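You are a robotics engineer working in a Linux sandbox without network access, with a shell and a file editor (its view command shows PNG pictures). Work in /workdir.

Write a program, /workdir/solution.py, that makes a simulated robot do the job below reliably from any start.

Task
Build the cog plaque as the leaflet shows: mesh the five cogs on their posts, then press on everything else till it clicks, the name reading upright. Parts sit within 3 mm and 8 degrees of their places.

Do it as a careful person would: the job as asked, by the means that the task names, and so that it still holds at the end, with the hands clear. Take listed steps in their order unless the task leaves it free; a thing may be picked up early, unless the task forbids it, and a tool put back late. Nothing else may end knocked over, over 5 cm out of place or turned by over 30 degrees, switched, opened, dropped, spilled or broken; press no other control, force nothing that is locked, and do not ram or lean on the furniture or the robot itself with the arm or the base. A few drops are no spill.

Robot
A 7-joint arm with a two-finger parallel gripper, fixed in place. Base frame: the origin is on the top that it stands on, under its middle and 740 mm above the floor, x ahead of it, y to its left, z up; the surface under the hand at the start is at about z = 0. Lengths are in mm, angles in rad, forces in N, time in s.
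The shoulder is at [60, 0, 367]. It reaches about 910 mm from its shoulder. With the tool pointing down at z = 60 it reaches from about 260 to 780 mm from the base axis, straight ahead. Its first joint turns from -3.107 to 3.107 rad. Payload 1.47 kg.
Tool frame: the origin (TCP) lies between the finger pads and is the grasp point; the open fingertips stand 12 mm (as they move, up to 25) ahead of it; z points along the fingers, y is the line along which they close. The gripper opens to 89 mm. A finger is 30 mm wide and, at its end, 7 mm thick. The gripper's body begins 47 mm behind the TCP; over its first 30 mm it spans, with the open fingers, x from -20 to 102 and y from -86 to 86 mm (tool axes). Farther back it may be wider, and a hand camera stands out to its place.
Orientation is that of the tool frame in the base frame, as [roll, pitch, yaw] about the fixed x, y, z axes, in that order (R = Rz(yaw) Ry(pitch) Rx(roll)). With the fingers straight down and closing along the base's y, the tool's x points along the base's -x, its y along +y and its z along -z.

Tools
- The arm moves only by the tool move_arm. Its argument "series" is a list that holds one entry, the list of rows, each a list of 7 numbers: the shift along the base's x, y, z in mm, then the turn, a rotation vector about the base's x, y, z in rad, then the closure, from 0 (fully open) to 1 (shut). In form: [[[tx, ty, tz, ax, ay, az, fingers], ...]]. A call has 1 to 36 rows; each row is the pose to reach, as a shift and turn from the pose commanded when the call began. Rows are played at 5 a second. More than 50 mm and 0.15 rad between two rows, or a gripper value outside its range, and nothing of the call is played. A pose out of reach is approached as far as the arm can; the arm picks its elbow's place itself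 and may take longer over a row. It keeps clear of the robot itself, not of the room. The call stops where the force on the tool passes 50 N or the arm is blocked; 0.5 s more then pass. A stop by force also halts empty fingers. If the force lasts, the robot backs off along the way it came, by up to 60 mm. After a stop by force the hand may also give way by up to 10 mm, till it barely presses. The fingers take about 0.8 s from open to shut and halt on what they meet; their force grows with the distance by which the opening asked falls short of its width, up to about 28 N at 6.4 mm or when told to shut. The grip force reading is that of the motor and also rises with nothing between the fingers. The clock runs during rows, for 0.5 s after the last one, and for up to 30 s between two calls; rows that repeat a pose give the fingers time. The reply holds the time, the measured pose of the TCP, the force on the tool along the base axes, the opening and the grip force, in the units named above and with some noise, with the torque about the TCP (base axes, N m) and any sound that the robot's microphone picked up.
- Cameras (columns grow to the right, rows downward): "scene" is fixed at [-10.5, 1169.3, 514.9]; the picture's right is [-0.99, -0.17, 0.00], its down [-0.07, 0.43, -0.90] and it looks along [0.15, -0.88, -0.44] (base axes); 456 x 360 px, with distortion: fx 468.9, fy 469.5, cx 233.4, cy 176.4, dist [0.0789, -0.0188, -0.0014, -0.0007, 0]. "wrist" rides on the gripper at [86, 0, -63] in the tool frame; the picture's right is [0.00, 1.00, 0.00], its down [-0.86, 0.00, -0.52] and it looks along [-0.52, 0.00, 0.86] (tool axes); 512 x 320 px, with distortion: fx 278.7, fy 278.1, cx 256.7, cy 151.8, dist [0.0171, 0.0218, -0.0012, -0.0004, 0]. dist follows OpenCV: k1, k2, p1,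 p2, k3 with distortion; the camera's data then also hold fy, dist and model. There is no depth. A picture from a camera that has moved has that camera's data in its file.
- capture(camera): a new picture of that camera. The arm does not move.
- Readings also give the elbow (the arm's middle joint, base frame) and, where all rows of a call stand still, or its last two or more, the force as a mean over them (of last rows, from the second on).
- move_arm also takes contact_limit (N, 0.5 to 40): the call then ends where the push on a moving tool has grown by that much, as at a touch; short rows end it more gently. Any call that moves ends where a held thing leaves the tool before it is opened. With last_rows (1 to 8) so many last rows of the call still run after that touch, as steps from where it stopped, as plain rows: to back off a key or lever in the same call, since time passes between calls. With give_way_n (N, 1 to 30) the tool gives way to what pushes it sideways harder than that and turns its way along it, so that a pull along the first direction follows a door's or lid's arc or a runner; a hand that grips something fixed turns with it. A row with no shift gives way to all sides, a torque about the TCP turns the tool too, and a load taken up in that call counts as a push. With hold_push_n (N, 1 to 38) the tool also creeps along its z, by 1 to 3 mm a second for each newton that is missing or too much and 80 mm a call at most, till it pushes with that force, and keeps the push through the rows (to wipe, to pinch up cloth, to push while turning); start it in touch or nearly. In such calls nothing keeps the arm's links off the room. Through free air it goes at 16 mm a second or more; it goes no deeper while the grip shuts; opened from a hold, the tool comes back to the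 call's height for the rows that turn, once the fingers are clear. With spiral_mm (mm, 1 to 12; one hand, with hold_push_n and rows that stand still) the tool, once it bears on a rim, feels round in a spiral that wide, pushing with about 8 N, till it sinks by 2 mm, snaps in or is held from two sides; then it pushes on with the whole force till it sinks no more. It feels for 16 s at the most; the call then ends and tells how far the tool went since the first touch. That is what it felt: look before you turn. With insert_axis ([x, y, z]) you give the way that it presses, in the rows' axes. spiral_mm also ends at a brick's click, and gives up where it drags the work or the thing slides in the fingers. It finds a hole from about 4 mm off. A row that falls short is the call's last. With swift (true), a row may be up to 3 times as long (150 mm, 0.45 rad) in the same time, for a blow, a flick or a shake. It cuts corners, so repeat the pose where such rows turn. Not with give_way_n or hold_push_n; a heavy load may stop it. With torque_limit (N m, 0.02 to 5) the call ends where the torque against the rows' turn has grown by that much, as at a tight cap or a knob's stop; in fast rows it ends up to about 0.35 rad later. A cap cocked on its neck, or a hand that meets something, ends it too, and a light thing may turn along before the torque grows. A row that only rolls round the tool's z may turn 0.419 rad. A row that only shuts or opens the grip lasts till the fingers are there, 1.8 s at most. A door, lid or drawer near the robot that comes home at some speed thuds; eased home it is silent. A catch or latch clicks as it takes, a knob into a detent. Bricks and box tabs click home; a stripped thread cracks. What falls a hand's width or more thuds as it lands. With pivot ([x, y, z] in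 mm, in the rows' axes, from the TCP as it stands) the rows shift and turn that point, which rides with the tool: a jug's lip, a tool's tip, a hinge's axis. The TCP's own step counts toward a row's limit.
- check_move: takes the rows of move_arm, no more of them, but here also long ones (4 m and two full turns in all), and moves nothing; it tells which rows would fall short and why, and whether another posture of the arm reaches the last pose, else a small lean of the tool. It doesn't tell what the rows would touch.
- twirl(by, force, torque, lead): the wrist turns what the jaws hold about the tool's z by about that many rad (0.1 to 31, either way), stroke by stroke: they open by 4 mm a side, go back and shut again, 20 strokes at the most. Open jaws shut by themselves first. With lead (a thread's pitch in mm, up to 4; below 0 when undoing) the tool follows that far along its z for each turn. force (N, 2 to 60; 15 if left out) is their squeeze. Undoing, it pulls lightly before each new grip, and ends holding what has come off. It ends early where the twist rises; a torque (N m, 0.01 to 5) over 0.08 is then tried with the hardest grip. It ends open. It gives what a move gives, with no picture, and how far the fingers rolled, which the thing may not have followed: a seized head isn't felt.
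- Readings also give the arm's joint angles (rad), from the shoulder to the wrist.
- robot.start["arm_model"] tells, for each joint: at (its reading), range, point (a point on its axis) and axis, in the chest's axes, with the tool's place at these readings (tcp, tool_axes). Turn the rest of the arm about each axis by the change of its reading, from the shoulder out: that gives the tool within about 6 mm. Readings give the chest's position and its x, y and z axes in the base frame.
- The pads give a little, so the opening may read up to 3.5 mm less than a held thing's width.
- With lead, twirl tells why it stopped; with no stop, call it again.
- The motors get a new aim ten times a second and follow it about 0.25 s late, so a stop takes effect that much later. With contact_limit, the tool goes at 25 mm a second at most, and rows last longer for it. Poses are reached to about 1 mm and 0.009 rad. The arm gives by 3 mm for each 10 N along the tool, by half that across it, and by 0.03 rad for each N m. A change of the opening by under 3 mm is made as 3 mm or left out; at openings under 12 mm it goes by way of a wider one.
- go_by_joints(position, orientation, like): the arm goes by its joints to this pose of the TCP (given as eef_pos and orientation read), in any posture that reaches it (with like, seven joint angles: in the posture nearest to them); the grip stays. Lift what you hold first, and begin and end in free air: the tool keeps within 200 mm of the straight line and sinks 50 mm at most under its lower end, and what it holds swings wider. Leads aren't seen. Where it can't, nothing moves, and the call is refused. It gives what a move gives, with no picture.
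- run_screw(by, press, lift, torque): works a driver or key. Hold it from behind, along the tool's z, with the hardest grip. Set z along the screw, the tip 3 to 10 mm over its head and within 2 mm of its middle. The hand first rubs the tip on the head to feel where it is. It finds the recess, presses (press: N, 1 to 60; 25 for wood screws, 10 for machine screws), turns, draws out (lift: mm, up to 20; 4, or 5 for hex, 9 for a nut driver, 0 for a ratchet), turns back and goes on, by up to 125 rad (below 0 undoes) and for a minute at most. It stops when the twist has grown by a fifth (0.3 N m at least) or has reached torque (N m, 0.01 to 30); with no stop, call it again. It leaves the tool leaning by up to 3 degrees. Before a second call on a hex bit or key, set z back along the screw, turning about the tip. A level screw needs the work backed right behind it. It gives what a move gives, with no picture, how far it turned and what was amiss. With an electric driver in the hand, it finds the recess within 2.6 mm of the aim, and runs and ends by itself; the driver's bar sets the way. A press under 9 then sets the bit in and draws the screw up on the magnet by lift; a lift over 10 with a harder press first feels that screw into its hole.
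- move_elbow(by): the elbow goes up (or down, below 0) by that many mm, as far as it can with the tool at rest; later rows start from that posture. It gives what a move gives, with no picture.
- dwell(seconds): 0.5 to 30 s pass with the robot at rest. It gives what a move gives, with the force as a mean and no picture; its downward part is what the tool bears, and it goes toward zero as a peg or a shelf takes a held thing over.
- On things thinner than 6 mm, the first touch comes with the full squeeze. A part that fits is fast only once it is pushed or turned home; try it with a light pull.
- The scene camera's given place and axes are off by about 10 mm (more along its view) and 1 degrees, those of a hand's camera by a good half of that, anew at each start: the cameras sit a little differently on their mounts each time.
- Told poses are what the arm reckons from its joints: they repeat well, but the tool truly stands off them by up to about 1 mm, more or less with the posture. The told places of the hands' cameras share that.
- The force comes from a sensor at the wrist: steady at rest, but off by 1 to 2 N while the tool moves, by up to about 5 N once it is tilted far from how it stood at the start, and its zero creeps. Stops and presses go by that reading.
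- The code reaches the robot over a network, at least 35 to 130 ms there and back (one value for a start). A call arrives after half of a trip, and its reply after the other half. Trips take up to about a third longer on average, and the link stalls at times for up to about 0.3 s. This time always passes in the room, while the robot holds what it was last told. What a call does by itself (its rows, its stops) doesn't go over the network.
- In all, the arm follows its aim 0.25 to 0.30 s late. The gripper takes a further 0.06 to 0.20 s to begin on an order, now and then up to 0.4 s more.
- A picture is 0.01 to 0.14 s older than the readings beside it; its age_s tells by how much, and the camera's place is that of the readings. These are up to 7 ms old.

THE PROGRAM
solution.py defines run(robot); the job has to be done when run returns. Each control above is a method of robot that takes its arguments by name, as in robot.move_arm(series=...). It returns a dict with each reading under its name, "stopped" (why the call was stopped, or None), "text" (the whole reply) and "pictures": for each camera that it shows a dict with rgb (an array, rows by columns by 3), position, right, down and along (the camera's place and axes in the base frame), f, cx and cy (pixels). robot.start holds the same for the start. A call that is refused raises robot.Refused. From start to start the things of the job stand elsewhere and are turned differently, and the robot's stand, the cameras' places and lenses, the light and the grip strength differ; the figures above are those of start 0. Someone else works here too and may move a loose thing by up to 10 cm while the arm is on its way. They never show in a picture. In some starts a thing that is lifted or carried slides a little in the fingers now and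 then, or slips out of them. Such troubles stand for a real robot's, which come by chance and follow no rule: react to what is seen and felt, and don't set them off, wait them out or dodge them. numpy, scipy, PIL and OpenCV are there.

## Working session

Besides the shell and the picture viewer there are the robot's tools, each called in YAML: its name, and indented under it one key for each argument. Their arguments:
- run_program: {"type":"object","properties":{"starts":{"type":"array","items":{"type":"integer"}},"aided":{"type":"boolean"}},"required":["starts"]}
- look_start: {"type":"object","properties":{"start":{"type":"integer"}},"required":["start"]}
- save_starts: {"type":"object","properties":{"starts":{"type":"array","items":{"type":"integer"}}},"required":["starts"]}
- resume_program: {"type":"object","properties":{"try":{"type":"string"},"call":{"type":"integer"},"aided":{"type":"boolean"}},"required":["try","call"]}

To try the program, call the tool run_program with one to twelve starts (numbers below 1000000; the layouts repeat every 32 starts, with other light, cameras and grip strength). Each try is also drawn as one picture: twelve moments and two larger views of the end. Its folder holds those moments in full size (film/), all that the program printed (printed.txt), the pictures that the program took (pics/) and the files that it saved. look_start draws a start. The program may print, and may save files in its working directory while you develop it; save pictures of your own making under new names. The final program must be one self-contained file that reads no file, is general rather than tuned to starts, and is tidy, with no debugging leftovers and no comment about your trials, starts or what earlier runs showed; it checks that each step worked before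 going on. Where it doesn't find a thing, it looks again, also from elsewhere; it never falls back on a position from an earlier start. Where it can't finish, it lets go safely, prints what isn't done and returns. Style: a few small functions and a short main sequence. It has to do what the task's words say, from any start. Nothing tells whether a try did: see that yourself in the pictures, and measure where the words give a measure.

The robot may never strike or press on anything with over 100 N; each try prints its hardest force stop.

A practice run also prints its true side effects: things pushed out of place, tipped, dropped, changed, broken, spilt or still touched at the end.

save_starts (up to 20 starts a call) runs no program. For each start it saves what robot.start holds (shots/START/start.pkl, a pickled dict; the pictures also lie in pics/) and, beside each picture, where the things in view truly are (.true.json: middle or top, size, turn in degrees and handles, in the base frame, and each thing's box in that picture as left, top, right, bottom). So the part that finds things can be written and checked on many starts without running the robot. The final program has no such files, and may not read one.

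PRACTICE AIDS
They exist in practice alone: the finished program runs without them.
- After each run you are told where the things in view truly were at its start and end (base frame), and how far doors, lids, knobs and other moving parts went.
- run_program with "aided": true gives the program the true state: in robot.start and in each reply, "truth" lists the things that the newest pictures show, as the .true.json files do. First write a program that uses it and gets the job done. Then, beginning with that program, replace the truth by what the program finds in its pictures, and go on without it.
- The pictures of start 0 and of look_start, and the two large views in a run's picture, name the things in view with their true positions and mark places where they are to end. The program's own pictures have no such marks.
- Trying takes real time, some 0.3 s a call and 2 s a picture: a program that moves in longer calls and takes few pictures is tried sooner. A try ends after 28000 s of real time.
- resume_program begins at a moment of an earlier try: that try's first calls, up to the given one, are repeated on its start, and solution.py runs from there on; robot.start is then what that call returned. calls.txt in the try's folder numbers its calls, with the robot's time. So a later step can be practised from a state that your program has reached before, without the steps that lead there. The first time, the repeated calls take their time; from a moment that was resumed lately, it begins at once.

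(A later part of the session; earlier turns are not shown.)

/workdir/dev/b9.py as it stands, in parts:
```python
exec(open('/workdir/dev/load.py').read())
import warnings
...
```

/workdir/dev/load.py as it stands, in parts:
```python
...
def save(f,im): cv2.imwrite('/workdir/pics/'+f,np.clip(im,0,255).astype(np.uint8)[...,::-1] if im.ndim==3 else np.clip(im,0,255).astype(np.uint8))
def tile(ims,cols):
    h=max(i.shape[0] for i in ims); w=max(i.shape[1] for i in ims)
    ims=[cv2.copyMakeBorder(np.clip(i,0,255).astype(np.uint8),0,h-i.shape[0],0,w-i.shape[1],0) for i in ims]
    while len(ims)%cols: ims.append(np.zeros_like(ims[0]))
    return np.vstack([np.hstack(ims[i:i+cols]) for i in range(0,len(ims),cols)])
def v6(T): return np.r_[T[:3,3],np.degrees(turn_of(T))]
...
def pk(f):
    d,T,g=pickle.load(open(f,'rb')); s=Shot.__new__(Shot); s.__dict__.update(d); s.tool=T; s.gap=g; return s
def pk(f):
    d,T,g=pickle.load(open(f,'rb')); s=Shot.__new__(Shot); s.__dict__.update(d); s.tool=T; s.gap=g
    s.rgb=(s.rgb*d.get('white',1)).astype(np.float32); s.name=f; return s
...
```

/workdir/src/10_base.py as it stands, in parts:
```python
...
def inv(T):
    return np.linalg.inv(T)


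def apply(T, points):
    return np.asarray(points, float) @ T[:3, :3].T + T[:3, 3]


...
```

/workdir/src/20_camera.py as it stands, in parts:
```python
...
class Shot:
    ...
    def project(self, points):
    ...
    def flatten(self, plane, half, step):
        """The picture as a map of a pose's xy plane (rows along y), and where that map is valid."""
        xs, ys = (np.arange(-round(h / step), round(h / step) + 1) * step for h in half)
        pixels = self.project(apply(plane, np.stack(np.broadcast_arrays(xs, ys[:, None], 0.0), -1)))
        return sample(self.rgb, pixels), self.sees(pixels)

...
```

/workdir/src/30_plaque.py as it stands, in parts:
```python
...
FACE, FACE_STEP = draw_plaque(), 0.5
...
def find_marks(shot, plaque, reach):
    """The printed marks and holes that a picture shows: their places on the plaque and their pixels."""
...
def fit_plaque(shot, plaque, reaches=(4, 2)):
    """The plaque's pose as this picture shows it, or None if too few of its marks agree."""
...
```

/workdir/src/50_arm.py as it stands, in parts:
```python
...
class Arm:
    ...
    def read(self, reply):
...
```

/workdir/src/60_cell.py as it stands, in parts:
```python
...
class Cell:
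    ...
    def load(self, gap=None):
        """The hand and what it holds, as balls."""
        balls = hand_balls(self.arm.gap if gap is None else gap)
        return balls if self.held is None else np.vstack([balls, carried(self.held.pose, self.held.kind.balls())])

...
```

```bash
cd /workdir && cat src/80_act.py dev/devtail.py dev/e7.py dev/load.py dev/mk.sh dev/pr.sh; ls src
```

```text
# ---------------------------------------------------------------- handling

def pick(cell, part, shots, grip, joints):
    """Take a part, after a last look that it still lies there."""
    arm, kind = cell.arm, part.kind
    arm.fingers(grip.opening + 14)
    cell.travel(part.pose @ grip.pose @ pose(-Z * APPROACH), joints)
    shot = cell.photo()
    seen = refine(kind, [shot], part.pose, [2, 2, 0.2, 0.005, 0.005, 0.05], 3)
    if agreement(kind, [shot], seen) < 0.7 * kind.least or np.linalg.norm(seen[:3, 3] - part.pose[:3, 3]) > 3.5:
        raise Trouble(f"the {kind.name} is no longer where it was seen")
    part.pose = seen
    T = seen @ grip.pose
    arm.fingers(grip.opening)
    arm.line(T @ pose(-Z * 20))
    arm.line(T @ pose(-Z * 5), step=4, contact_limit=4)
    low = clearance(carried(T, hand_balls(grip.opening)[:28]), cell.floor()) < 1.2
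    arm.line(T @ pose(Z * 2.5 * low), step=2, contact_limit=3)
    short = -(inv(T) @ arm.pose)[2, 3]
    say(arm, f"down short {short:.1f}")
    if short > 2:
        arm.line(T @ pose(-Z * APPROACH))
        raise Trouble(f"the fingers met something beside the {kind.name}")
    arm.fingers(0)
    cell.loose.remove(part)
    cell.held = Part(kind, squeezed(inv(arm.pose) @ part.pose, kind))
    say(arm, "shut")
    arm.line(shifted(arm.pose, Z * LIFT), step=12)
    if abs(arm.gap - kind.band[0] + 0.5) > 2:
        raise Trouble(f"the {kind.name} is not held well")


def squeezed(T, kind):
    """A part's pose in the tool's frame once the pads have centred it and set it square."""
    middle = apply(T, Z * np.mean(kind.band[1:]))
    turn = np.cross(T[:3, 1] * np.sign(T[1, 1]), Y) if kind is NAME else np.cross(T[:3, 2], unit(T[:3, 2] * [1, 0, 1]))
    return pose(middle * [1, 0, 1], turn) @ pose(-middle) @ T


def check_hold(cell):
    """Measure how the part sits between the fingers. Returns the picture."""
    arm, held = cell.arm, cell.held
    if abs(arm.gap - held.kind.band[0] + 0.5) > 2:
        raise Trouble(f"the {held.kind.name} has slipped out")
    shot, T = cell.photo(), arm.pose @ held.pose
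    axes = np.c_[np.cross(arm.pose[:3, 1], T[:3, 2]), arm.pose[:3, 1], T[:3, 2]]
    seen = refine(held.kind, [shot], T, [1.5, 0.7, 1.5, 0.01, 0.04, 0.06], 3, axes)
    score = agreement(held.kind, [shot], seen)
    print("  in hand", shot.n, f"{score:.2f}", v6(inv(T) @ seen), v6(inv(arm.pose) @ seen))
    if score > 0.6 * held.kind.least:
        held.pose = inv(arm.pose) @ seen
    return shot


def let_go(cell, up):
    arm, held = cell.arm, cell.held
    part = Part(held.kind, arm.pose @ held.pose)
    arm.fingers(held.kind.band[0] + 6)
    cell.held = None
    arm.line(shifted(arm.pose, Z * up), step=12)
    return part


def set_down(cell):
    """Put the held part on a free spot of the mat."""
    arm = cell.arm
    found = rest_landing(cell, cell.held)
    if found is None:
        raise Trouble(f"there is no place to set the {cell.held.kind.name} down")
    end, joints = found
    cell.travel(shifted(end, Z * 30) @ inv(cell.held.pose), joints)
    check_hold(cell)
    arm.line(shifted(end, Z * 8) @ inv(cell.held.pose))
    arm.line(shifted(end, -Z * 4) @ inv(cell.held.pose), step=2, contact_limit=3)
    cell.loose.append(let_go(cell, 35))


def height_over(cell, seat):
    return (inv(cell.plaque @ seat.pose) @ cell.arm.pose @ cell.held.pose)[2, 3]


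def push(cell, force, rows=3, **options):
    arm = cell.arm
    return arm.line(arm.pose, rest=rows - 1, hold_push_n=force, insert_axis=[0, 0, -1], **options)


def insert(cell, seat):
    """Bring the held part over its seat and feel it onto its post or into its hole."""
    arm = cell.arm
    found = seat_landing(cell, cell.held, seat)
    if found is None:
        raise Trouble(f"the {seat.kind.name} cannot be brought to its place as it is held")
    end, joints = found
    mouth = shifted(end, Z * (seat.rise - seat.left))
    cell.travel(shifted(mouth, Z * HOVER) @ inv(cell.held.pose), joints)
    shot = check_hold(cell)
    seen = fit_plaque(shot, cell.plaque)
    print("  plaque", None if seen is None else v6(inv(cell.plaque) @ seen))
    arm.line(shifted(mouth, Z * 3) @ inv(cell.held.pose), step=8)
    say(arm, f"over {height_over(cell, seat):.1f}")
    stopped = push(cell, 5, spiral_mm=5)
    say(arm, f"pushed {height_over(cell, seat):.1f} {stopped} {v6(inv(end) @ arm.pose @ cell.held.pose)}")
    if seat.kind.teeth or seat.left:
        return
    clicks = arm.clicks
    for force in (12, 20):
        push(cell, force)
        say(arm, f"pushed {height_over(cell, seat):.1f}")
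        if arm.clicks > clicks:
            break


def press(cell, seat):
    """Press a part home with the shut fingertips. Returns how far above its place it stays."""
    arm = cell.arm
    top = apply(cell.plaque @ seat.pose, Z * seat.kind.shape.levels[-1])
    stub = Part(seat.kind, pose(Z * tip_reach(0), Y * np.pi))
    found = landing(cell, stub, [pose(top, Z * turn) for turn in YAWS], 25, cell.obstacles())
    end, joints = found
    arm.fingers(0)
    T = end @ inv(stub.pose)
    cell.travel(shifted(T, Z * 25), joints)
    arm.line(shifted(T, -Z * 3), step=4, contact_limit=3)
    say(arm, f"touch {arm.pose[2, 3] - T[2, 3]:.1f}")
    clicks = arm.clicks
    for force in (8, 14, 22, 32):
        push(cell, force)
        say(arm, f"press {arm.pose[2, 3] - T[2, 3]:.1f}")
        if arm.clicks > clicks:
            break
    arm.line(shifted(T, Z * 30))

# ---- dev only
np.set_printoptions(precision=2, suppress=True, linewidth=200)
def v6(T): return np.r_[T[:3,3],np.degrees(turn_of(T))]
def say(a,tag=''):
    r=a.reply; extra=[l for l in r['text'].split('\n') if not l.startswith(('t:','eef','orient','contact_f','ft_t','finger_','joint','elbow','chest','mean f'))]
    print(tag,'t',r['t'],a.pose[:3,3],'F',a.force,'gap',a.gap,r['finger_force'],extra or '')
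def hop(a,T):
    q=a.chain.solve(T)
    if not len(q): raise Trouble('no ik')
    q=q[np.argmin(abs(q-a.joints).sum(1)+3*(q[:,5]<0))]; a.swing(q,T)
def view_pose(at,yaw,tilt,dist):
    H=hand_pose((0,0,0),yaw,tilt); return shifted(H,np.array(at)-apply(H,np.array([86,0,-63])+dist*np.array([-.52,0,.855])))
def keep(a,name,cam='wrist'):
    s=a.shot(cam); cv2.imwrite(name+'.png',s.rgb[:,:,::-1]); 
    import pickle; pickle.dump((s.__dict__,a.pose,a.gap),open(name+'.pk','wb')); return s
import pickle
_photo=Cell.photo
def _logged(self,*a):
    s=_photo(self,*a); _logged.n+=1
    d=dict(s.__dict__); d['rgb']=np.round(s.rgb/self.white).astype(np.uint8); d['white']=self.white
    d['plaque']=self.plaque; d['mat']=self.mat; d['sheet']=self.sheet
    pickle.dump((d,self.arm.pose,self.arm.gap),open(f'p{_logged.n:03d}.pk','wb')); s.n=_logged.n; return s
_logged.n=0
Cell.photo=_logged
def seats(cell):
    round_=rad(np.arange(0,360,10)); one=np.zeros(1)
    for k in COGS:
        if k is BRASS: yield Seat(k,pose([*k.post,COG_SEAT]),one,POST_TOP-COG_SEAT)
        else:
            a=cell.fitted[-1]; d=np.subtract(k.post,a.kind.post); th=np.arctan2(d[1],d[0])
            b=th+np.pi-(np.pi-a.kind.teeth*(th-yaw_of(a.pose)))/k.teeth
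            yield Seat(k,pose([*k.post,COG_SEAT],Z*b),np.arange(k.teeth)*2*np.pi/k.teeth,POST_TOP-COG_SEAT)
    yield Seat(KNOB,cell.fitted[0].pose@pose([CRANK,0,6]),round_,7,1)
    yield Seat(CAP,pose([*BRASS.post,22]),round_,7)
    for h in HOLES[:2]: yield Seat(PIN,pose([*h,-8]),round_,8,4)
    yield Seat(DIAL,pose([*DIAL_AT,0]),one,6)
    yield Seat(NAME,pose([*NAME_AT,0]),one,6)
def run(robot):
    import time,traceback
    cell=Cell(robot); arm=cell.arm
    get_bearings(cell); print('bearings',arm.reply['t'],v6(arm.mount),v6(cell.plaque))
    survey(cell); print('survey',arm.reply['t'],[k.name for k in missing(cell)])
    for seat in seats(cell):
        try:
            print('==',seat.kind.name,arm.reply['t'])
            for k in range(2):
                arm.fingers(40)
                part,shots=locate(cell,seat.kind); t=time.time()
                grip,joints,direct=choose_grip(cell,part,seat)
                print('  at',part.middle,part.pose[:3,2],np.degrees(yaw_of(part.pose)),shots[0].n,'grip',np.degrees(grip.key[0]),inv(grip.pose)[:3,3],grip.opening,direct,round(time.time()-t,1))
                pick(cell,part,shots,grip,joints)
                if direct: break
                set_down(cell)
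            insert(cell,seat)
            part=let_go(cell,35)
            if not seat.kind.teeth: press(cell,seat)
            arm.fingers(50)
            shot=cell.look(part.middle,150,None,rad(20))
            G=cell.plaque@seat.pose@pose(turn=Z*yaw_of(inv(cell.plaque@seat.pose)@part.pose))
            T=refine(seat.kind,[shot],G,[1,1,1,.02,.02,.1],2)
            print('  after',shot.n,round(agreement(seat.kind,[shot],T),2),v6(inv(cell.plaque@seat.pose)@T))
            cell.fitted.append(Part(seat.kind,seat.pose@pose(turn=Z*yaw_of(inv(cell.plaque@seat.pose)@T))))
        except Trouble as e:
            print('TROUBLE',e); arm.fingers(40); cell.held=None
            if seat.kind.teeth: cell.fitted.append(Part(seat.kind,seat.pose))
import glob,pickle,json,time,sys
for _f in sorted(glob.glob('/workdir/src/[0-8]*.py')): exec(compile(open(_f).read(),_f,'exec'))
np.set_printoptions(precision=2, suppress=True, linewidth=170)
def pkl(f,cam='wrist',mount=np.eye(4)): return Shot(pickle.load(open(f,'rb'))['pictures'][cam],mount)
def png(f,mount=np.eye(4)):
    d=json.load(open(f[:-4]+'.json')); d['rgb']=cv2.imread(f)[:,:,::-1]; return Shot(d,mount)
def save(f,im): cv2.imwrite('/workdir/pics/'+f,np.clip(im,0,255).astype(np.uint8)[...,::-1] if im.ndim==3 else np.clip(im,0,255).astype(np.uint8))
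def tile(ims,cols):
    h=max(i.shape[0] for i in ims); w=max(i.shape[1] for i in ims)
    ims=[cv2.copyMakeBorder(np.clip(i,0,255).astype(np.uint8),0,h-i.shape[0],0,w-i.shape[1],0) for i in ims]
    while len(ims)%cols: ims.append(np.zeros_like(ims[0]))
    return np.vstack([np.hstack(ims[i:i+cols]) for i in range(0,len(ims),cols)])
def v6(T): return np.r_[T[:3,3],np.degrees(turn_of(T))]
def tool_of(rep): 
    T=np.eye(4); T[:3,:3]=Rotation.from_euler('xyz',rep['orientation']).as_matrix(); T[:3,3]=rep['eef_pos']; return T
def gridded(im,half,step,every=5,lab=10):
    im=np.ascontiguousarray(np.clip(im[::-1],0,255).astype(np.uint8)); h,w=im.shape[:2]
    for x in range(-int(half[0]//every)*every,int(half[0])+1,every):
        for y in range(-int(half[1]//every)*every,int(half[1])+1,every):
            u,v=int(round(w//2+x/step)),int(round(h//2-y/step)); cv2.circle(im,(u,v),1 if x and y else 2,(0,255,0),-1)
            if x%lab==0 and y==0: cv2.putText(im,str(x),(u-8,10),0,.35,(255,255,0))
            if y%lab==0 and x==0: cv2.putText(im,str(y),(0,v+3),0,.35,(255,255,0))
    return im
def pk(f):
    d,T,g=pickle.load(open(f,'rb')); s=Shot.__new__(Shot); s.__dict__.update(d); s.tool=T; s.gap=g; return s
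def pk(f):
    d,T,g=pickle.load(open(f,'rb')); s=Shot.__new__(Shot); s.__dict__.update(d); s.tool=T; s.gap=g
    s.rgb=(s.rgb*d.get('white',1)).astype(np.float32); s.name=f; return s
_pk=pk
def pk(f,mount=None):
    s=_pk(f); s.layers={}
    if mount is not None: s.remount(mount)
    return s
def kind_of(name):
    for k in KINDS:
        if k.name in name: return k
def overlay(s,kind,T,zoom=3,size=200,txt=''):
    u,v=s.project(apply(T,kind.shape.middle)); z=zoom
    M=np.float32([[z,0,size/2-z*u],[0,z,size/2-z*v]]); im=np.clip(cv2.warpAffine(s.rgb,M,(size,size),flags=cv2.INTER_CUBIC),0,255).astype(np.uint8)
    p,a,st,_=kind.shape.edges(apply(inv(T),s.eye),1.0); px=(s.project(apply(T,p))-[u,v])*z+size/2
    for (x,y),k in zip(px,st):
        if 0<=x<size-1 and 0<=y<size-1: im[int(round(y)),int(round(x))]=(0,255,0) if k else (255,255,0)
    cv2.putText(im,txt,(2,10),0,.38,(255,255,255)); return im
def tilt_of(T): return np.degrees(np.arccos(np.clip(T[2,2],-1,1)))
def facing(s,c,half,step,every=2):
    d=unit(s.eye-c); x=unit(np.cross(Z,d)); T=np.eye(4); T[:3,:3]=np.c_[x,np.cross(d,x),d]; T[:3,3]=c
    print('elev',np.degrees(np.arcsin(d[2])),'cos',np.hypot(*d[:2])); return gridded(s.flatten(T,half,step)[0],half,step,every,10)
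def upright(s,c,half,step,every=2):
    d=unit((s.eye-c)*[1,1,0]); x=unit(np.cross(Z,d)); T=np.eye(4); T[:3,:3]=np.c_[x,Z,d]; T[:3,3]=c
    return gridded(s.flatten(T,half,step)[0],half,step,every,10)
#!/bin/sh
cd /workdir; cat src/[0-8]*.py dev/devtail.py dev/$1 > solution.py
#!/bin/sh
sed -e "s/stopped in row [0-9]*: the force on the tool changed by as much as was asked; the commanded pose now lies on the row's line, as far along as the tool got/TOUCH/g" -e "s/stopped in row [0-9]*: it sank and bears again, or is held from two sides; the commanded pose is now the measured one/SANK/g" -e "s/; the commanded pose[^'\"]*//g" -e "s/the tool went since the first touch/went/" -e 's/  */ /g' -e 's/\(\.[0-9][0-9]\)[0-9]*/\1/g' "$@"
10_base.py
20_camera.py
30_plaque.py
40_room.py
45_parts.py
47_fit.py
50_arm.py
60_cell.py
70_find.py
72_locate.py
75_plan.py
80_act.py
```

```bash
cd /workdir && sh dev/pr.sh runs/011_start0/printed.txt | cut -c1-260 | sed -n '1,200p'
```

```text
bearings 36.4 [ 0.91 -5.8 -2.86 0.47 -0.11 -0.82] [279.91 275.15 19.44 0. 0. -89.88]
survey 60.9 []
== brass cog 60.9
 at [349.34 475.27 13.97] [ 0. -0. 1.] -89.90 18 grip 0.0 [ 0. -0. 32.68] 28 True 0.9
down short 0.5 t 110.6 [348.4 476.1 38.6] F [-0.5 -0.1 0.4] gap 27.9 0.0 
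shut t 111.9 [348.4 476.2 38.6] F [-0.51 -0.01 0.36] gap 14.9 28.3 
 in hand 21 0.55 [-0.56 0.64 -0.27 -0.19 0.18 -0.08] [ 1.13 -0.8 33.41 176.6 34.16 0.16]
 plaque [ 0.16 -0.39 0.07 0. 0. -0.01]
over 27.1 t 117.6 [286.9 343.5 84.9] F [-0.2 -0.1 -0.7] gap 14.9 28.1 
pushed -1.3 SANK [ 0.65 -1.02 -1.35 -0.02 0.01 0.09] t 122.6 [286. 342.8 56.5] F [-0.16 -0.43 1.56] gap 14.9 27.9 ['went: [-0.2, -0.5, -22.9]', 'SANK']
 after 22 0.58 [ 1.17 -0.36 0.44 -0.24 0.59 0.1 ]
== steel cog 127.5
 at [274.06 560.16 13.94] [-0. 0. 1.] 5.06 23 grip 0.0 [ 0. 0. 32.68] 28 True 0.9
down short 0.3 t 144.0 [274.7 560.4 38.4] F [ 0.2 -0.2 0.4] gap 28.5 0.1 
shut t 145.2 [274.7 560.4 38.3] F [0.02 0.09 0.51] gap 16.1 27.8 
 in hand 26 0.37 [ 1.08 -0.02 -1.36 1.72 0.5 -0.67] [ -0.48 1.04 34.2 -108.94 -141.87 1.24]
 plaque [ 0.02 -0.34 0.21 0. 0. 0.01]
over 27.4 t 151.3 [312.8 301.2 86. ] F [ 0.1 -0.1 0.1] gap 16.1 27.9 
pushed -1.9 SANK [-0.04 -2.19 -1.93 0.24 0.21 -0.03] t 158.0 [311. 299.9 56.7] F [-0.45 -0.25 2.8 ] gap 16.1 27.8 ['went: [-0.9, -0.9, -23.1]', 'SANK']
 after 27 0.41 [ 0.77 0.3 0.63 0.02 -0.15 145.74]
== copper cog 163.8
 at [334.1 631.61 15.21] [-0.01 0.01 1. ] 7.31 28 grip 0.0 [ 0. 0. 32.68] 28 True 0.9
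down short -0.5 t 179.2 [333.5 632.3 38.9] F [-0.1 0.5 0. ] gap 27.9 0.0 
shut t 180.5 [333.2 632.3 38.9] F [0.23 0.54 0.29] gap 16.1 28.2 
 in hand 31 0.54 [ 0.75 0.81 -1.35 0.51 0.36 -0.09] [ 0.07 1.03 33.5 -95.46 -151.85 0.42]
 plaque [-0.08 -0.27 -0.02 0. 0. 0.03]
over 27.0 t 186.8 [283.9 269.5 84.9] F [ 0.4 -0.1 0. ] gap 16.1 27.2 
pushed -0.7 SANK [-0.9 0.1 -0.74 0.61 0.31 -0.03] t 196.4 [283.5 269.6 57.2] F [-0.21 0.38 3.39] gap 16.1 28.3 ['went: [-0.6, -0.7, 0.0]', 'SANK']
 after 32 0.58 [ -0.19 0.72 1.6 0.15 0.03 -42.55]
== teal cog 202.2
 at [257.11 465.21 13.95] [ 0. -0. 1.] 9.29 33 grip 0.0 [-0. -0. 32.68] 28 True 0.9
down short 0.4 t 218.1 [256.7 465.6 38.6] F [0.1 0.6 0.5] gap 27.9 0.0 
shut t 219.3 [256.9 465.5 38.6] F [0.04 0.51 0.83] gap 14.9 28.2 
 in hand 36 0.61 [-0.69 2.04 -2.16 -0.33 -0.6 5.97] [ -1.19 -0.88 35.25 160.73 -80.49 -1.62]
 plaque [ 0.01 -0.33 -0.37 0. 0. -0.03]
over 26.0 t 225.1 [312.4 231. 85.7] F [0. 0. 0.3] gap 14.9 28.1 
pushed -2.9 SANK [-2.29 1.26 -2.86 0.4 0.24 0.1 ] t 232.4 [310.1 232.2 56.8] F [-0.03 0.42 3.04] gap 14.9 27.7 ['went: [-3.1, 0.6, -24.5]', 'SANK']
 after 37 0.5 [ 0.16 0.95 1.82 0.77 0.47 -119.78]
== iron cog 237.8
 at [232.39 639.96 13.84] [-0.01 0.01 1. ] 8.25 48 grip 0.0 [ 0. 0. 32.68] 28 True 0.9
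down short 0.9 t 302.7 [231.8 640.7 38.9] F [-0.2 0.3 0.9] gap 27.9 0.1 
shut t 304.0 [231.8 640.7 38.9] F [-0.31 0.27 0.76] gap 15.2 28.7 
 in hand 51 0.37 [ 0.74 1.81 -0.9 0.55 0.36 -0.42] [ 0.36 1.72 34.46 -76.12 -162.57 0.48]
 plaque None
over 26.7 t 311.1 [288.2 199. 85.6] F [ 0. -0.1 0.2] gap 15.2 28.0 
pushed -2.1 SANK [ 0.14 -0.19 -2.1 0.36 0.48 0.48] t 320.3 [287.7 197.9 56.8] F [-0.88 -0.48 3.47] gap 14.9 28.6 ['went: [-0.1, -0.5, -0.1]', 'SANK']
 after 52 0.42 [ -0.29 -0.23 -0.26 -0.59 -0.47 -27.88]
== crank knob 327.6
 at [342.37 26.44 12. ] [ 0.6 -0.8 -0. ] 36.79 64 grip 84.0 [-34.84 -0. 23.78] 25 True 0.2
down short 0.1 t 401.1 [354.1 10.7 32.1] F [-0.3 0.1 1.1] gap 25.1 0.1 ["TOUCH"]
shut t 402.4 [354.1 10.7 32.1] F [-0.11 0.19 0.93] gap 12.1 28.0 
 in hand 67 0.23 [-1.15 0.5 -1.04 -0.08 -0.55 -0.01] [ -35.9 -0.47 22.89 -133.63 1.93 -119.05]
 plaque [ 0.06 -0.01 -0.42 0. 0. -0.04]
over 10.3 t 411.8 [282. 337.7 77.8] F [ 0. -1.4 1. ] gap 12.1 28.1 
pushed 1.0 SANK [ 3.5 3.7 0.03 -0.04 -0.68 -0.32] t 423.1 [286.6 336.2 68.3] F [-0.26 -0.99 5.12] gap 12.1 28.1 ['went: [4.8, -1.6, -8.1]', 'SANK']
touch -2.1 t 434.9 [289.3 319.1 89.1] F [-0.2 -0.1 2.9] gap 0.0 22.2 
press -2.4 t 436.2 [289.6 319.6 88.8] F [-0.57 -0.74 6.69] gap 0.0 21.7 
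press -2.5 t 437.5 [289.8 320.1 88.7] F [-1.13 -1.73 12.81] gap 0.0 22.0 
press -2.5 t 438.8 [291. 321.7 88.7] F [-2.17 -2.72 21.25] gap 0.0 22.3 
press -2.3 t 440.1 [293.2 324.2 88.9] F [-2.52 -3.29 29.77] gap 0.0 22.1 
 after 68 0.28 [ 0.88 -0.86 0.32 -1.19 -0.76 20.14]
== rose cap 443.9
 at [405.66 184.39 14.7 ] [-0.04 -0.05 1. ] 3.99 69 grip 0.0 [-5. 0. 29.02] 35 True 1.2
down short 0.2 t 462.8 [401.6 180.7 34. ] F [-0.3 0.2 0.8] gap 34.7 0.1 
shut t 464.1 [401.6 180.7 33.9] F [-0.3 0.13 0.82] gap 21.7 28.2 
 in hand 72 0.35 [ 0.9 1.58 -2.45 0.54 -0.61 0.03] [ -6.52 0.8 31.57 -52.85 171.27 -0.54]
 plaque [-0.07 -0.04 0.09 0. 0. 0.02]
over 9.6 t 472.2 [290.6 348.5 82.7] F [0.4 0. 0.5] gap 21.7 27.9 
pushed -2.4 SANK [ 2.91 2.1 -2.41 0.16 0.21 0.09] t 479.5 [288.6 345.2 70.7] F [ 0.36 -0.17 4.54] gap 20.8 27.8 ['went: [-2.0, -3.1, -5.9]', 'SANK']
pushed -4.2 t 480.8 [288.8 345.1 68.9] F [-1.98 -2.63 9.94] gap 20.8 27.4 ['heard: snap']
touch -1.1 t 488.5 [288.4 342.8 84.1] F [-0.3 -0.3 0.7] gap 0.0 22.7 ["TOUCH"]
press -1.4 t 489.8 [288.5 342.9 83.8] F [-1.93 -2.85 8.3 ] gap 0.0 21.9 
press -1.5 t 491.0 [288.7 343. 83.7] F [-3.16 -4.71 13.91] gap 0.0 21.6 
press -1.6 t 492.3 [288.9 343.1 83.6] F [-4.82 -7.23 21.37] gap 0.0 21.7 
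press -1.7 t 493.6 [289.1 343.1 83.5] F [-6.26 -9.36 30.96] gap 0.0 22.1 
 after 73 0.64 [ 0.37 0.3 0.67 0.17 -1.57 -58.63]
== pearl pin 497.5
 at [ 446.79 -165.31 6.94] [-0.99 0.11 -0.02] 59.37 74 grip 78.0 [-24.47 0. 25.85] 27 True 0.2
down short 0.4 t 516.5 [ 429.3 -162.3 27.4] F [-0.4 -0.1 1.3] gap 26.7 0.1 ["TOUCH"]
shut t 517.8 [ 428.1 -162.6 27.2] F [-0.19 0.53 1.32] gap 14.9 27.7 
 in hand 77 0.54 [ 2.04 0.4 -0.48 0.16 -2.96 0.11] [-24.49 -0.32 28.39 141.7 2.66 108.92]
 plaque None
over 10.5 t 529.0 [190.2 400.4 53. ] F [-0.3 -0.9 1.2] gap 14.9 27.8 
pushed 7.3 None [-5.98 -1.25 3.33 -0.04 -0.14 -0.22] t 546.6 [185. 402.6 49.7] F [-0.19 -1.39 5.79] gap 14.9 27.9 ['went: [-5.4, 2.1, 0.1]']
touch 5.7 t 558.0 [209.6 390.8 65.9] F [-0.1 -0.1 1.6] gap 0.0 22.8 ["TOUCH"]
press 5.5 t 559.3 [210.5 392.5 65.7] F [ 0.58 -0.5 5.74] gap 0.0 22.6 
press 4.6 t 560.5 [212.4 393.9 64.8] F [ 1.85 -1.11 12.06] gap 0.0 23.1 
press 0.8 t 561.8 [217.9 393.9 61. ] F [ 6.93 -1.95 16.84] gap 0.0 22.3 
press -16.4 t 563.1 [209.5 390. 43.8] F [-2. -5.98 14.17] gap 0.0 22.1 
 after 78 0.18 [-0.09 -0.91 0.15 -0.15 -0.26 59.74]
== pearl pin 567.3
 at [ 405.69 -122.58 6.99] [-0.63 0.78 -0.02] 28.69 79 grip 120.99 [-19.93 0. 12.63] 27 False 0.6
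down short 0.7 t 587.9 [ 405.8 -124.3 28.7] F [-0.2 0.1 1.4] gap 26.7 0.1 ["TOUCH"]
shut t 589.2 [ 406. -124.5 28.8] F [ 0.14 -0.13 1.31] gap 14.9 27.9 
 in hand 82 0.58 [ 2.72 -1.43 0.16 -0.03 0.12 -0.07] [-21.08 1.69 15.8 85.85 4.18 152.54]
 at [290.8 22.84 10.34] [-0.4 -0.51 -0.76] 58.66 83 grip 154.66 [-14.46 0. 13.68] 27 False 0.9
down short 0.4 t 630.3 [287.2 25.7 36.3] F [-0.8 0. 1.3] gap 26.7 0.1 ["TOUCH"]
shut t 631.6 [287.4 25.8 36.5] F [-0.41 -0.09 1.19] gap 17.1 27.7 
TROUBLE the pearl pin is not held well
== dial 634.1
 at [316.19 114.33 10.45] [0. 0. 1.] -0.50 86 grip 0.0 [ 0. 0. 27.] 46 True 0.9
down short -0.6 t 657.0 [315.8 114.9 31.8] F [-0.2 0.1 0.9] gap 45.6 0.0 
shut t 658.4 [316.4 114.9 33.1] F [-1.04 -0.42 2.9 ] gap 33.5 27.5 
 in hand 89 0.51 [ 0.27 -0.5 -0.16 -4.06 0.86 0.17] [ -0.73 0.37 27.85 138.53 110.55 5.09]
 plaque None
over 9.0 t 665.7 [227.5 211. 56.3] F [-0.3 0.3 0.9] gap 33.5 28.2 
pushed 8.8 None [-4.37 2.88 8.83 0.19 0.11 -0.7 ] t 682.8 [229.6 215.8 56.1] F [-1.23 -0.15 5.35] gap 33.5 27.5 ['went: [1.9, 4.6, -0.1]']
pushed 8.5 t 684.0 [229.6 215.8 55.8] F [-5.35 0.95 11.05] gap 33.5 28.0 
pushed 8.1 t 685.3 [229.5 216. 55.4] F [-6.67 -0.18 18.34] gap 33.5 27.8 
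touch 11.3 t 694.2 [227.9 211.5 65.5] F [-0.3 0.4 0. ] gap 0.0 19.6 ["TOUCH"]
press 9.3 t 695.5 [229.9 211.6 63.5] F [ 0.7 -1.6 6.26] gap 0.0 21.6 
press 8.4 t 696.8 [230.9 212.2 62.6] F [ 1.85 -3.56 12.46] gap 0.0 22.0 
press 8.0 t 698.1 [230.9 212.7 62.2] F [ 0.58 -4.57 20.46] gap 0.0 22.4 
press 7.8 t 699.4 [230.9 213.3 62. ] F [-0.98 -6.4 30.34] gap 0.0 21.5 
 after 90 0.13 [ 1.01 0.9 0.31 -0.16 0.02 -0.85]
== name plate 705.4
 at [219.96 75.33 10.48] [-0. 0. 1.] -89.99 91 grip -14.99 [13.55 0. 28.3 ] 36 True 0.3
down short 1.0 t 733.1 [220.3 69.8 37.2] F [-0.6 -0.1 -0.1] gap 36.3 0.0 
shut t 734.6 [220.2 69.7 37.1] F [-0.53 -0.12 -0.19] gap 23.9 27.6 
 in hand 94 0.79 [ 0.48 0.8 0.05 -0.26 -0.23 -0.63] [ 13.03 0.8 29.23 0.85 -165.06 -0.49]
 plaque None
over 9.4 t 741.8 [223.4 283.7 60.4] F [-0.1 -0.1 0.3] gap 23.9 28.2 
pushed 0.7 SANK [ 3.23 -6.05 0.71 1.49 1.13 -0.4 ] t 752.8 [216.1 280.1 51.6] F [-0.89 0.36 4.6 ] gap 23.9 27.9 ['went: [-7.3, -3.8, -7.8]', 'SANK']
pushed 0.2 t 754.1 [216.2 280.5 51.1] F [-1.31 -2.33 10.25] gap 23.9 27.6 
pushed -0.0 t 755.4 [216.3 280.6 50.9] F [-2.33 -4.51 18.96] gap 23.9 28.1 
touch -0.2 t 763.9 [223.7 289.1 54. ] F [0. 0.3 0.8] gap 0.0 22.6 ["TOUCH"]
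press -0.4 t 765.2 [223.7 289.1 53.8] F [-1.18 -2.02 8.34] gap 0.0 22.2 
press -0.5 t 766.5 [223.8 289.3 53.7] F [-1.94 -3.42 13.47] gap 0.0 22.0 
press -0.8 t 767.9 [224.1 289.6 53.4] F [-3.23 -5.66 21.66] gap 0.0 21.9 
press -1.0 t 769.2 [224.3 289.9 53.2] F [-3.8 -7.02 31.04] gap 0.0 21.9 
 after 95 0.54 [ 1.38 -1.3 -1.2 -0.96 -1.29 0.79]
```

View /workdir/start0/pics/000_scene.png

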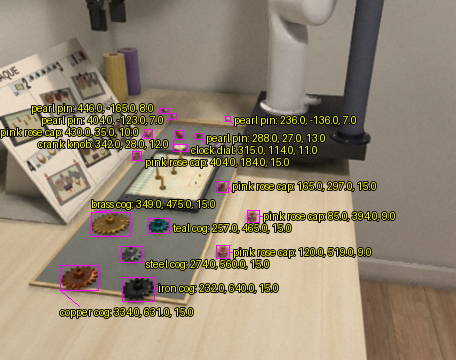

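```bash
cd /workdir && cat > /tmp/v1.py <<'E'
exec(open('/workdir/dev/load.py').read())
ims=[]
for n in (65,66,67,68,76,77):
    s=pk(f'runs/011_start0/p{n:03d}.pk'); im=np.clip(s.rgb,0,255).astype(np.uint8).copy(); cv2.putText(im,str(n),(5,15),0,.5,(255,255,0)); ims.append(cv2.resize(im,None,fx=1.5,fy=1.5,interpolation=cv2.INTER_CUBIC))
save('v1.png',tile(ims,2))
E
python3 /tmp/v1.py; ls runs/011_start0 | head -20; ls runs
```

```text
calls.txt
film
film.png
p001.pk
p002.pk
p003.pk
p004.pk
p005.pk
p006.pk
p007.pk
p008.pk
p009.pk
p010.pk
p011.pk
p012.pk
p013.pk
p014.pk
p015.pk
p016.pk
p017.pk
002_start1
004_start0
005_start0
006_start2
007_start0
008_start0
009_start13
009_start19
010_start0
011_start0
```

View /workdir/pics/v1.png

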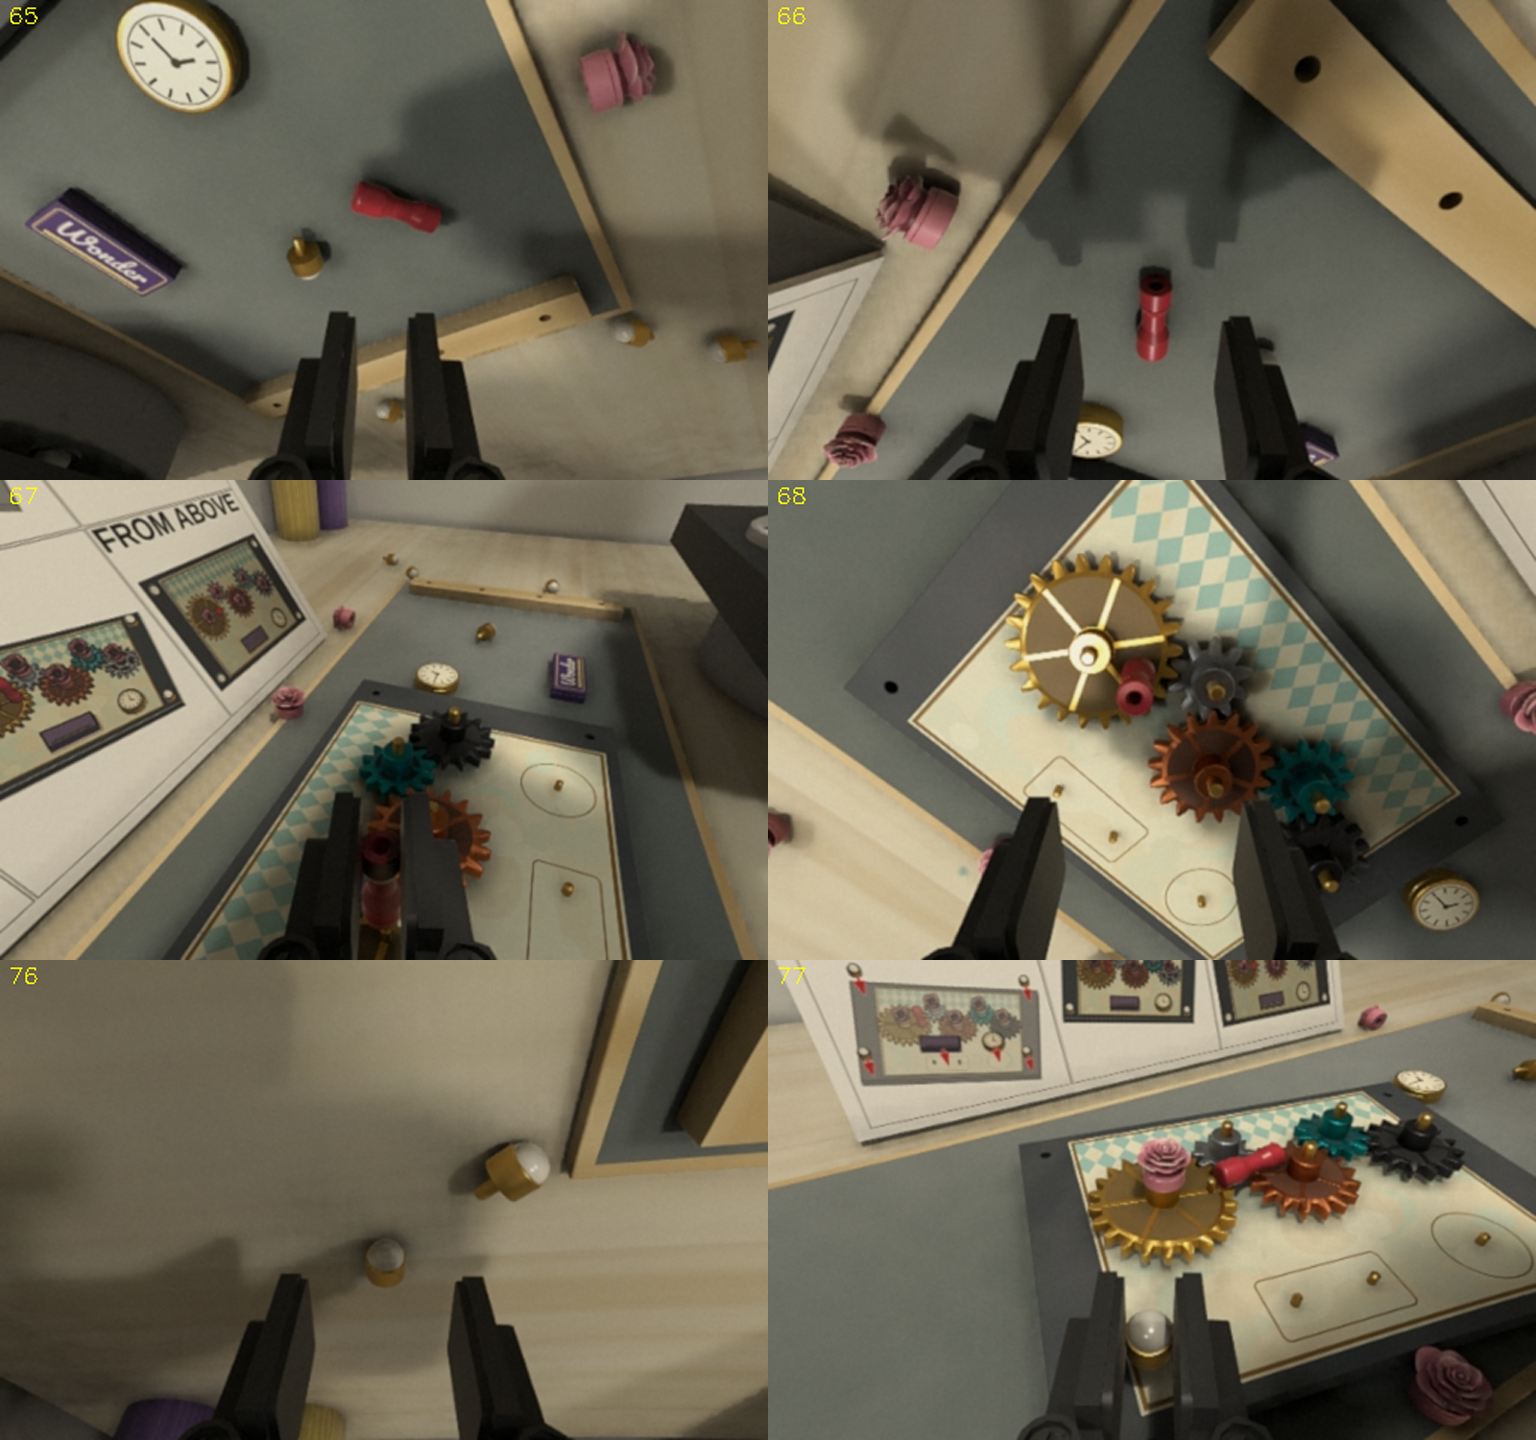

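```bash
cd /workdir && cat > /tmp/v2.py <<'E'
exec(open('/workdir/dev/load.py').read())
for n in (22,27,32,37,51,52,67,68,72,73,77,78,89,90,94,95):
    s=pk(f'runs/011_start0/p{n:03d}.pk'); P=s.plaque
    pl,px=find_marks(s,P,4); f=fit_plaque(s,P)
    print(n,len(pl),None if f is None else v6(inv(P)@f), np.round(px-s.project(apply(P,pl)),1).tolist() if n in (51,77) else '')
s=pk('runs/011_start0/p077.pk'); P=s.plaque
rgb,valid=s.flatten(P,(160,115),.4)
m=cv2.resize(FACE,rgb.shape[1::-1]); e=cv2.Canny(m.astype(np.uint8),40,80)>0; rgb[e]=(255,0,255)
save('v2.png',rgb[::-1])
E
python3 /tmp/v2.py
```

```text
22 7 [ 0.13 -0.32  0.19  0.    0.    0.  ] 
27 8 [-0.01 -0.35  0.1   0.    0.    0.04] 
32 10 [ 0.05 -0.12  0.32  0.    0.    0.01] 
37 10 [-0.13 -0.26  0.1   0.    0.   -0.03] 
51 2 None [[-0.3, 0.3], [-0.0, 0.2]]
52 6 [-0.09 -0.2   0.24  0.    0.   -0.01] 
67 8 [ 0.06 -0.01 -0.42  0.    0.   -0.04] 
68 11 [ 0.02  0.12 -0.01  0.    0.   -0.01] 
72 10 [-0.07 -0.04  0.09  0.    0.    0.02] 
73 9 [-0.07 -0.05 -0.1   0.    0.   -0.02] 
77 1 None [[5.0, 0.0]]
78 0 None 
89 0 None 
90 0 None 
94 0 None 
95 0 None 
```

View /workdir/pics/v2.png

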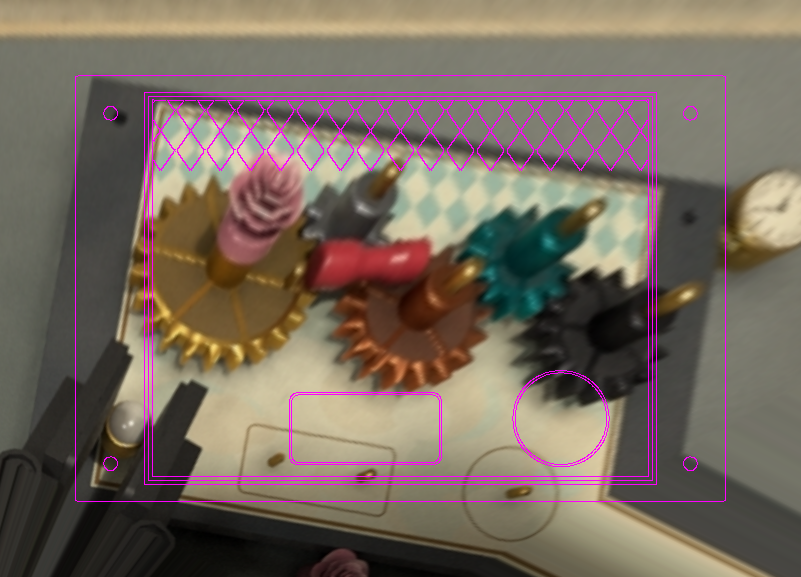

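```bash
cd /workdir && ls runs/011_start0 runs/011_start0/film runs/011_start0/pics | grep -v '^p0' | head -60; awk '$0 ~ /./' runs/011_start0/calls.txt | sed -n '283,320p' | cut -c1-220
```

```text
runs/011_start0:
calls.txt
film
film.png
pics
printed.txt
solution.py

runs/011_start0/film:
00_0s.png
01_20s.png
02_50s.png
03_112s.png
04_149s.png
05_187s.png
06_232s.png
07_304s.png
08_386s.png
09_507s.png
10_643s.png
11_773s.png

runs/011_start0/pics:
000_scene.json
000_scene.png
000_wrist.json
000_wrist.png
001_scene.json
001_scene.png
005_wrist.json
005_wrist.png
008_wrist.json
008_wrist.png
011_wrist.json
011_wrist.png
013_wrist.json
013_wrist.png
016_wrist.json
016_wrist.png
018_wrist.json
018_wrist.png
021_wrist.json
021_wrist.png
023_wrist.json
023_wrist.png
027_wrist.json
027_wrist.png
029_wrist.json
029_wrist.png
032_wrist.json
032_wrist.png
034_wrist.json
034_wrist.png
038_wrist.json
038_wrist.png
041_wrist.json
041_wrist.png
044_wrist.json
044_wrist.png
046_wrist.json
283 493.6 s move_arm
284 494.6 s move_arm
285 496.1 s move_arm
286 497.5 s go_by_joints
287 497.6 s capture
288 498.8 s move_arm
289 500.7 s go_by_joints
290 502.4 s go_by_joints
291 504.6 s go_by_joints
292 504.7 s capture
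293 507.2 s go_by_joints
294 507.3 s capture
295 509.1 s move_arm
296 511.1 s go_by_joints
297 511.2 s capture
298 512.6 s move_arm
299 513.4 s move_arm
300 514.9 s move_arm
301 516.5 s move_arm
302 517.8 s move_arm
303 519.4 s move_arm
304 522.2 s go_by_joints
305 524.2 s go_by_joints
306 526.3 s go_by_joints
307 527.7 s go_by_joints
308 527.8 s capture
309 529.0 s move_arm
310 546.6 s move_arm
311 548.1 s move_arm
312 549.4 s move_arm
313 550.7 s move_arm
314 554.8 s go_by_joints
315 556.0 s go_by_joints
316 558.0 s move_arm
317 559.3 s move_arm
318 560.5 s move_arm
319 561.8 s move_arm
320 563.1 s move_arm
```

```bash
cd /workdir && cat > /tmp/v3.py <<'E'
exec(open('/workdir/dev/load.py').read())
ims=[cv2.imread(f'runs/011_start0/film/{n}.png')[:,:,::-1] for n in ('08_386s','09_507s','10_643s')]
print(ims[0].shape)
for n in (73,74,75): ims.append(pk(f'runs/011_start0/p{n:03d}.pk').rgb)
save('v3.png',tile(ims,3))
E
python3 /tmp/v3.py
```

```text
(400, 640, 3)
```

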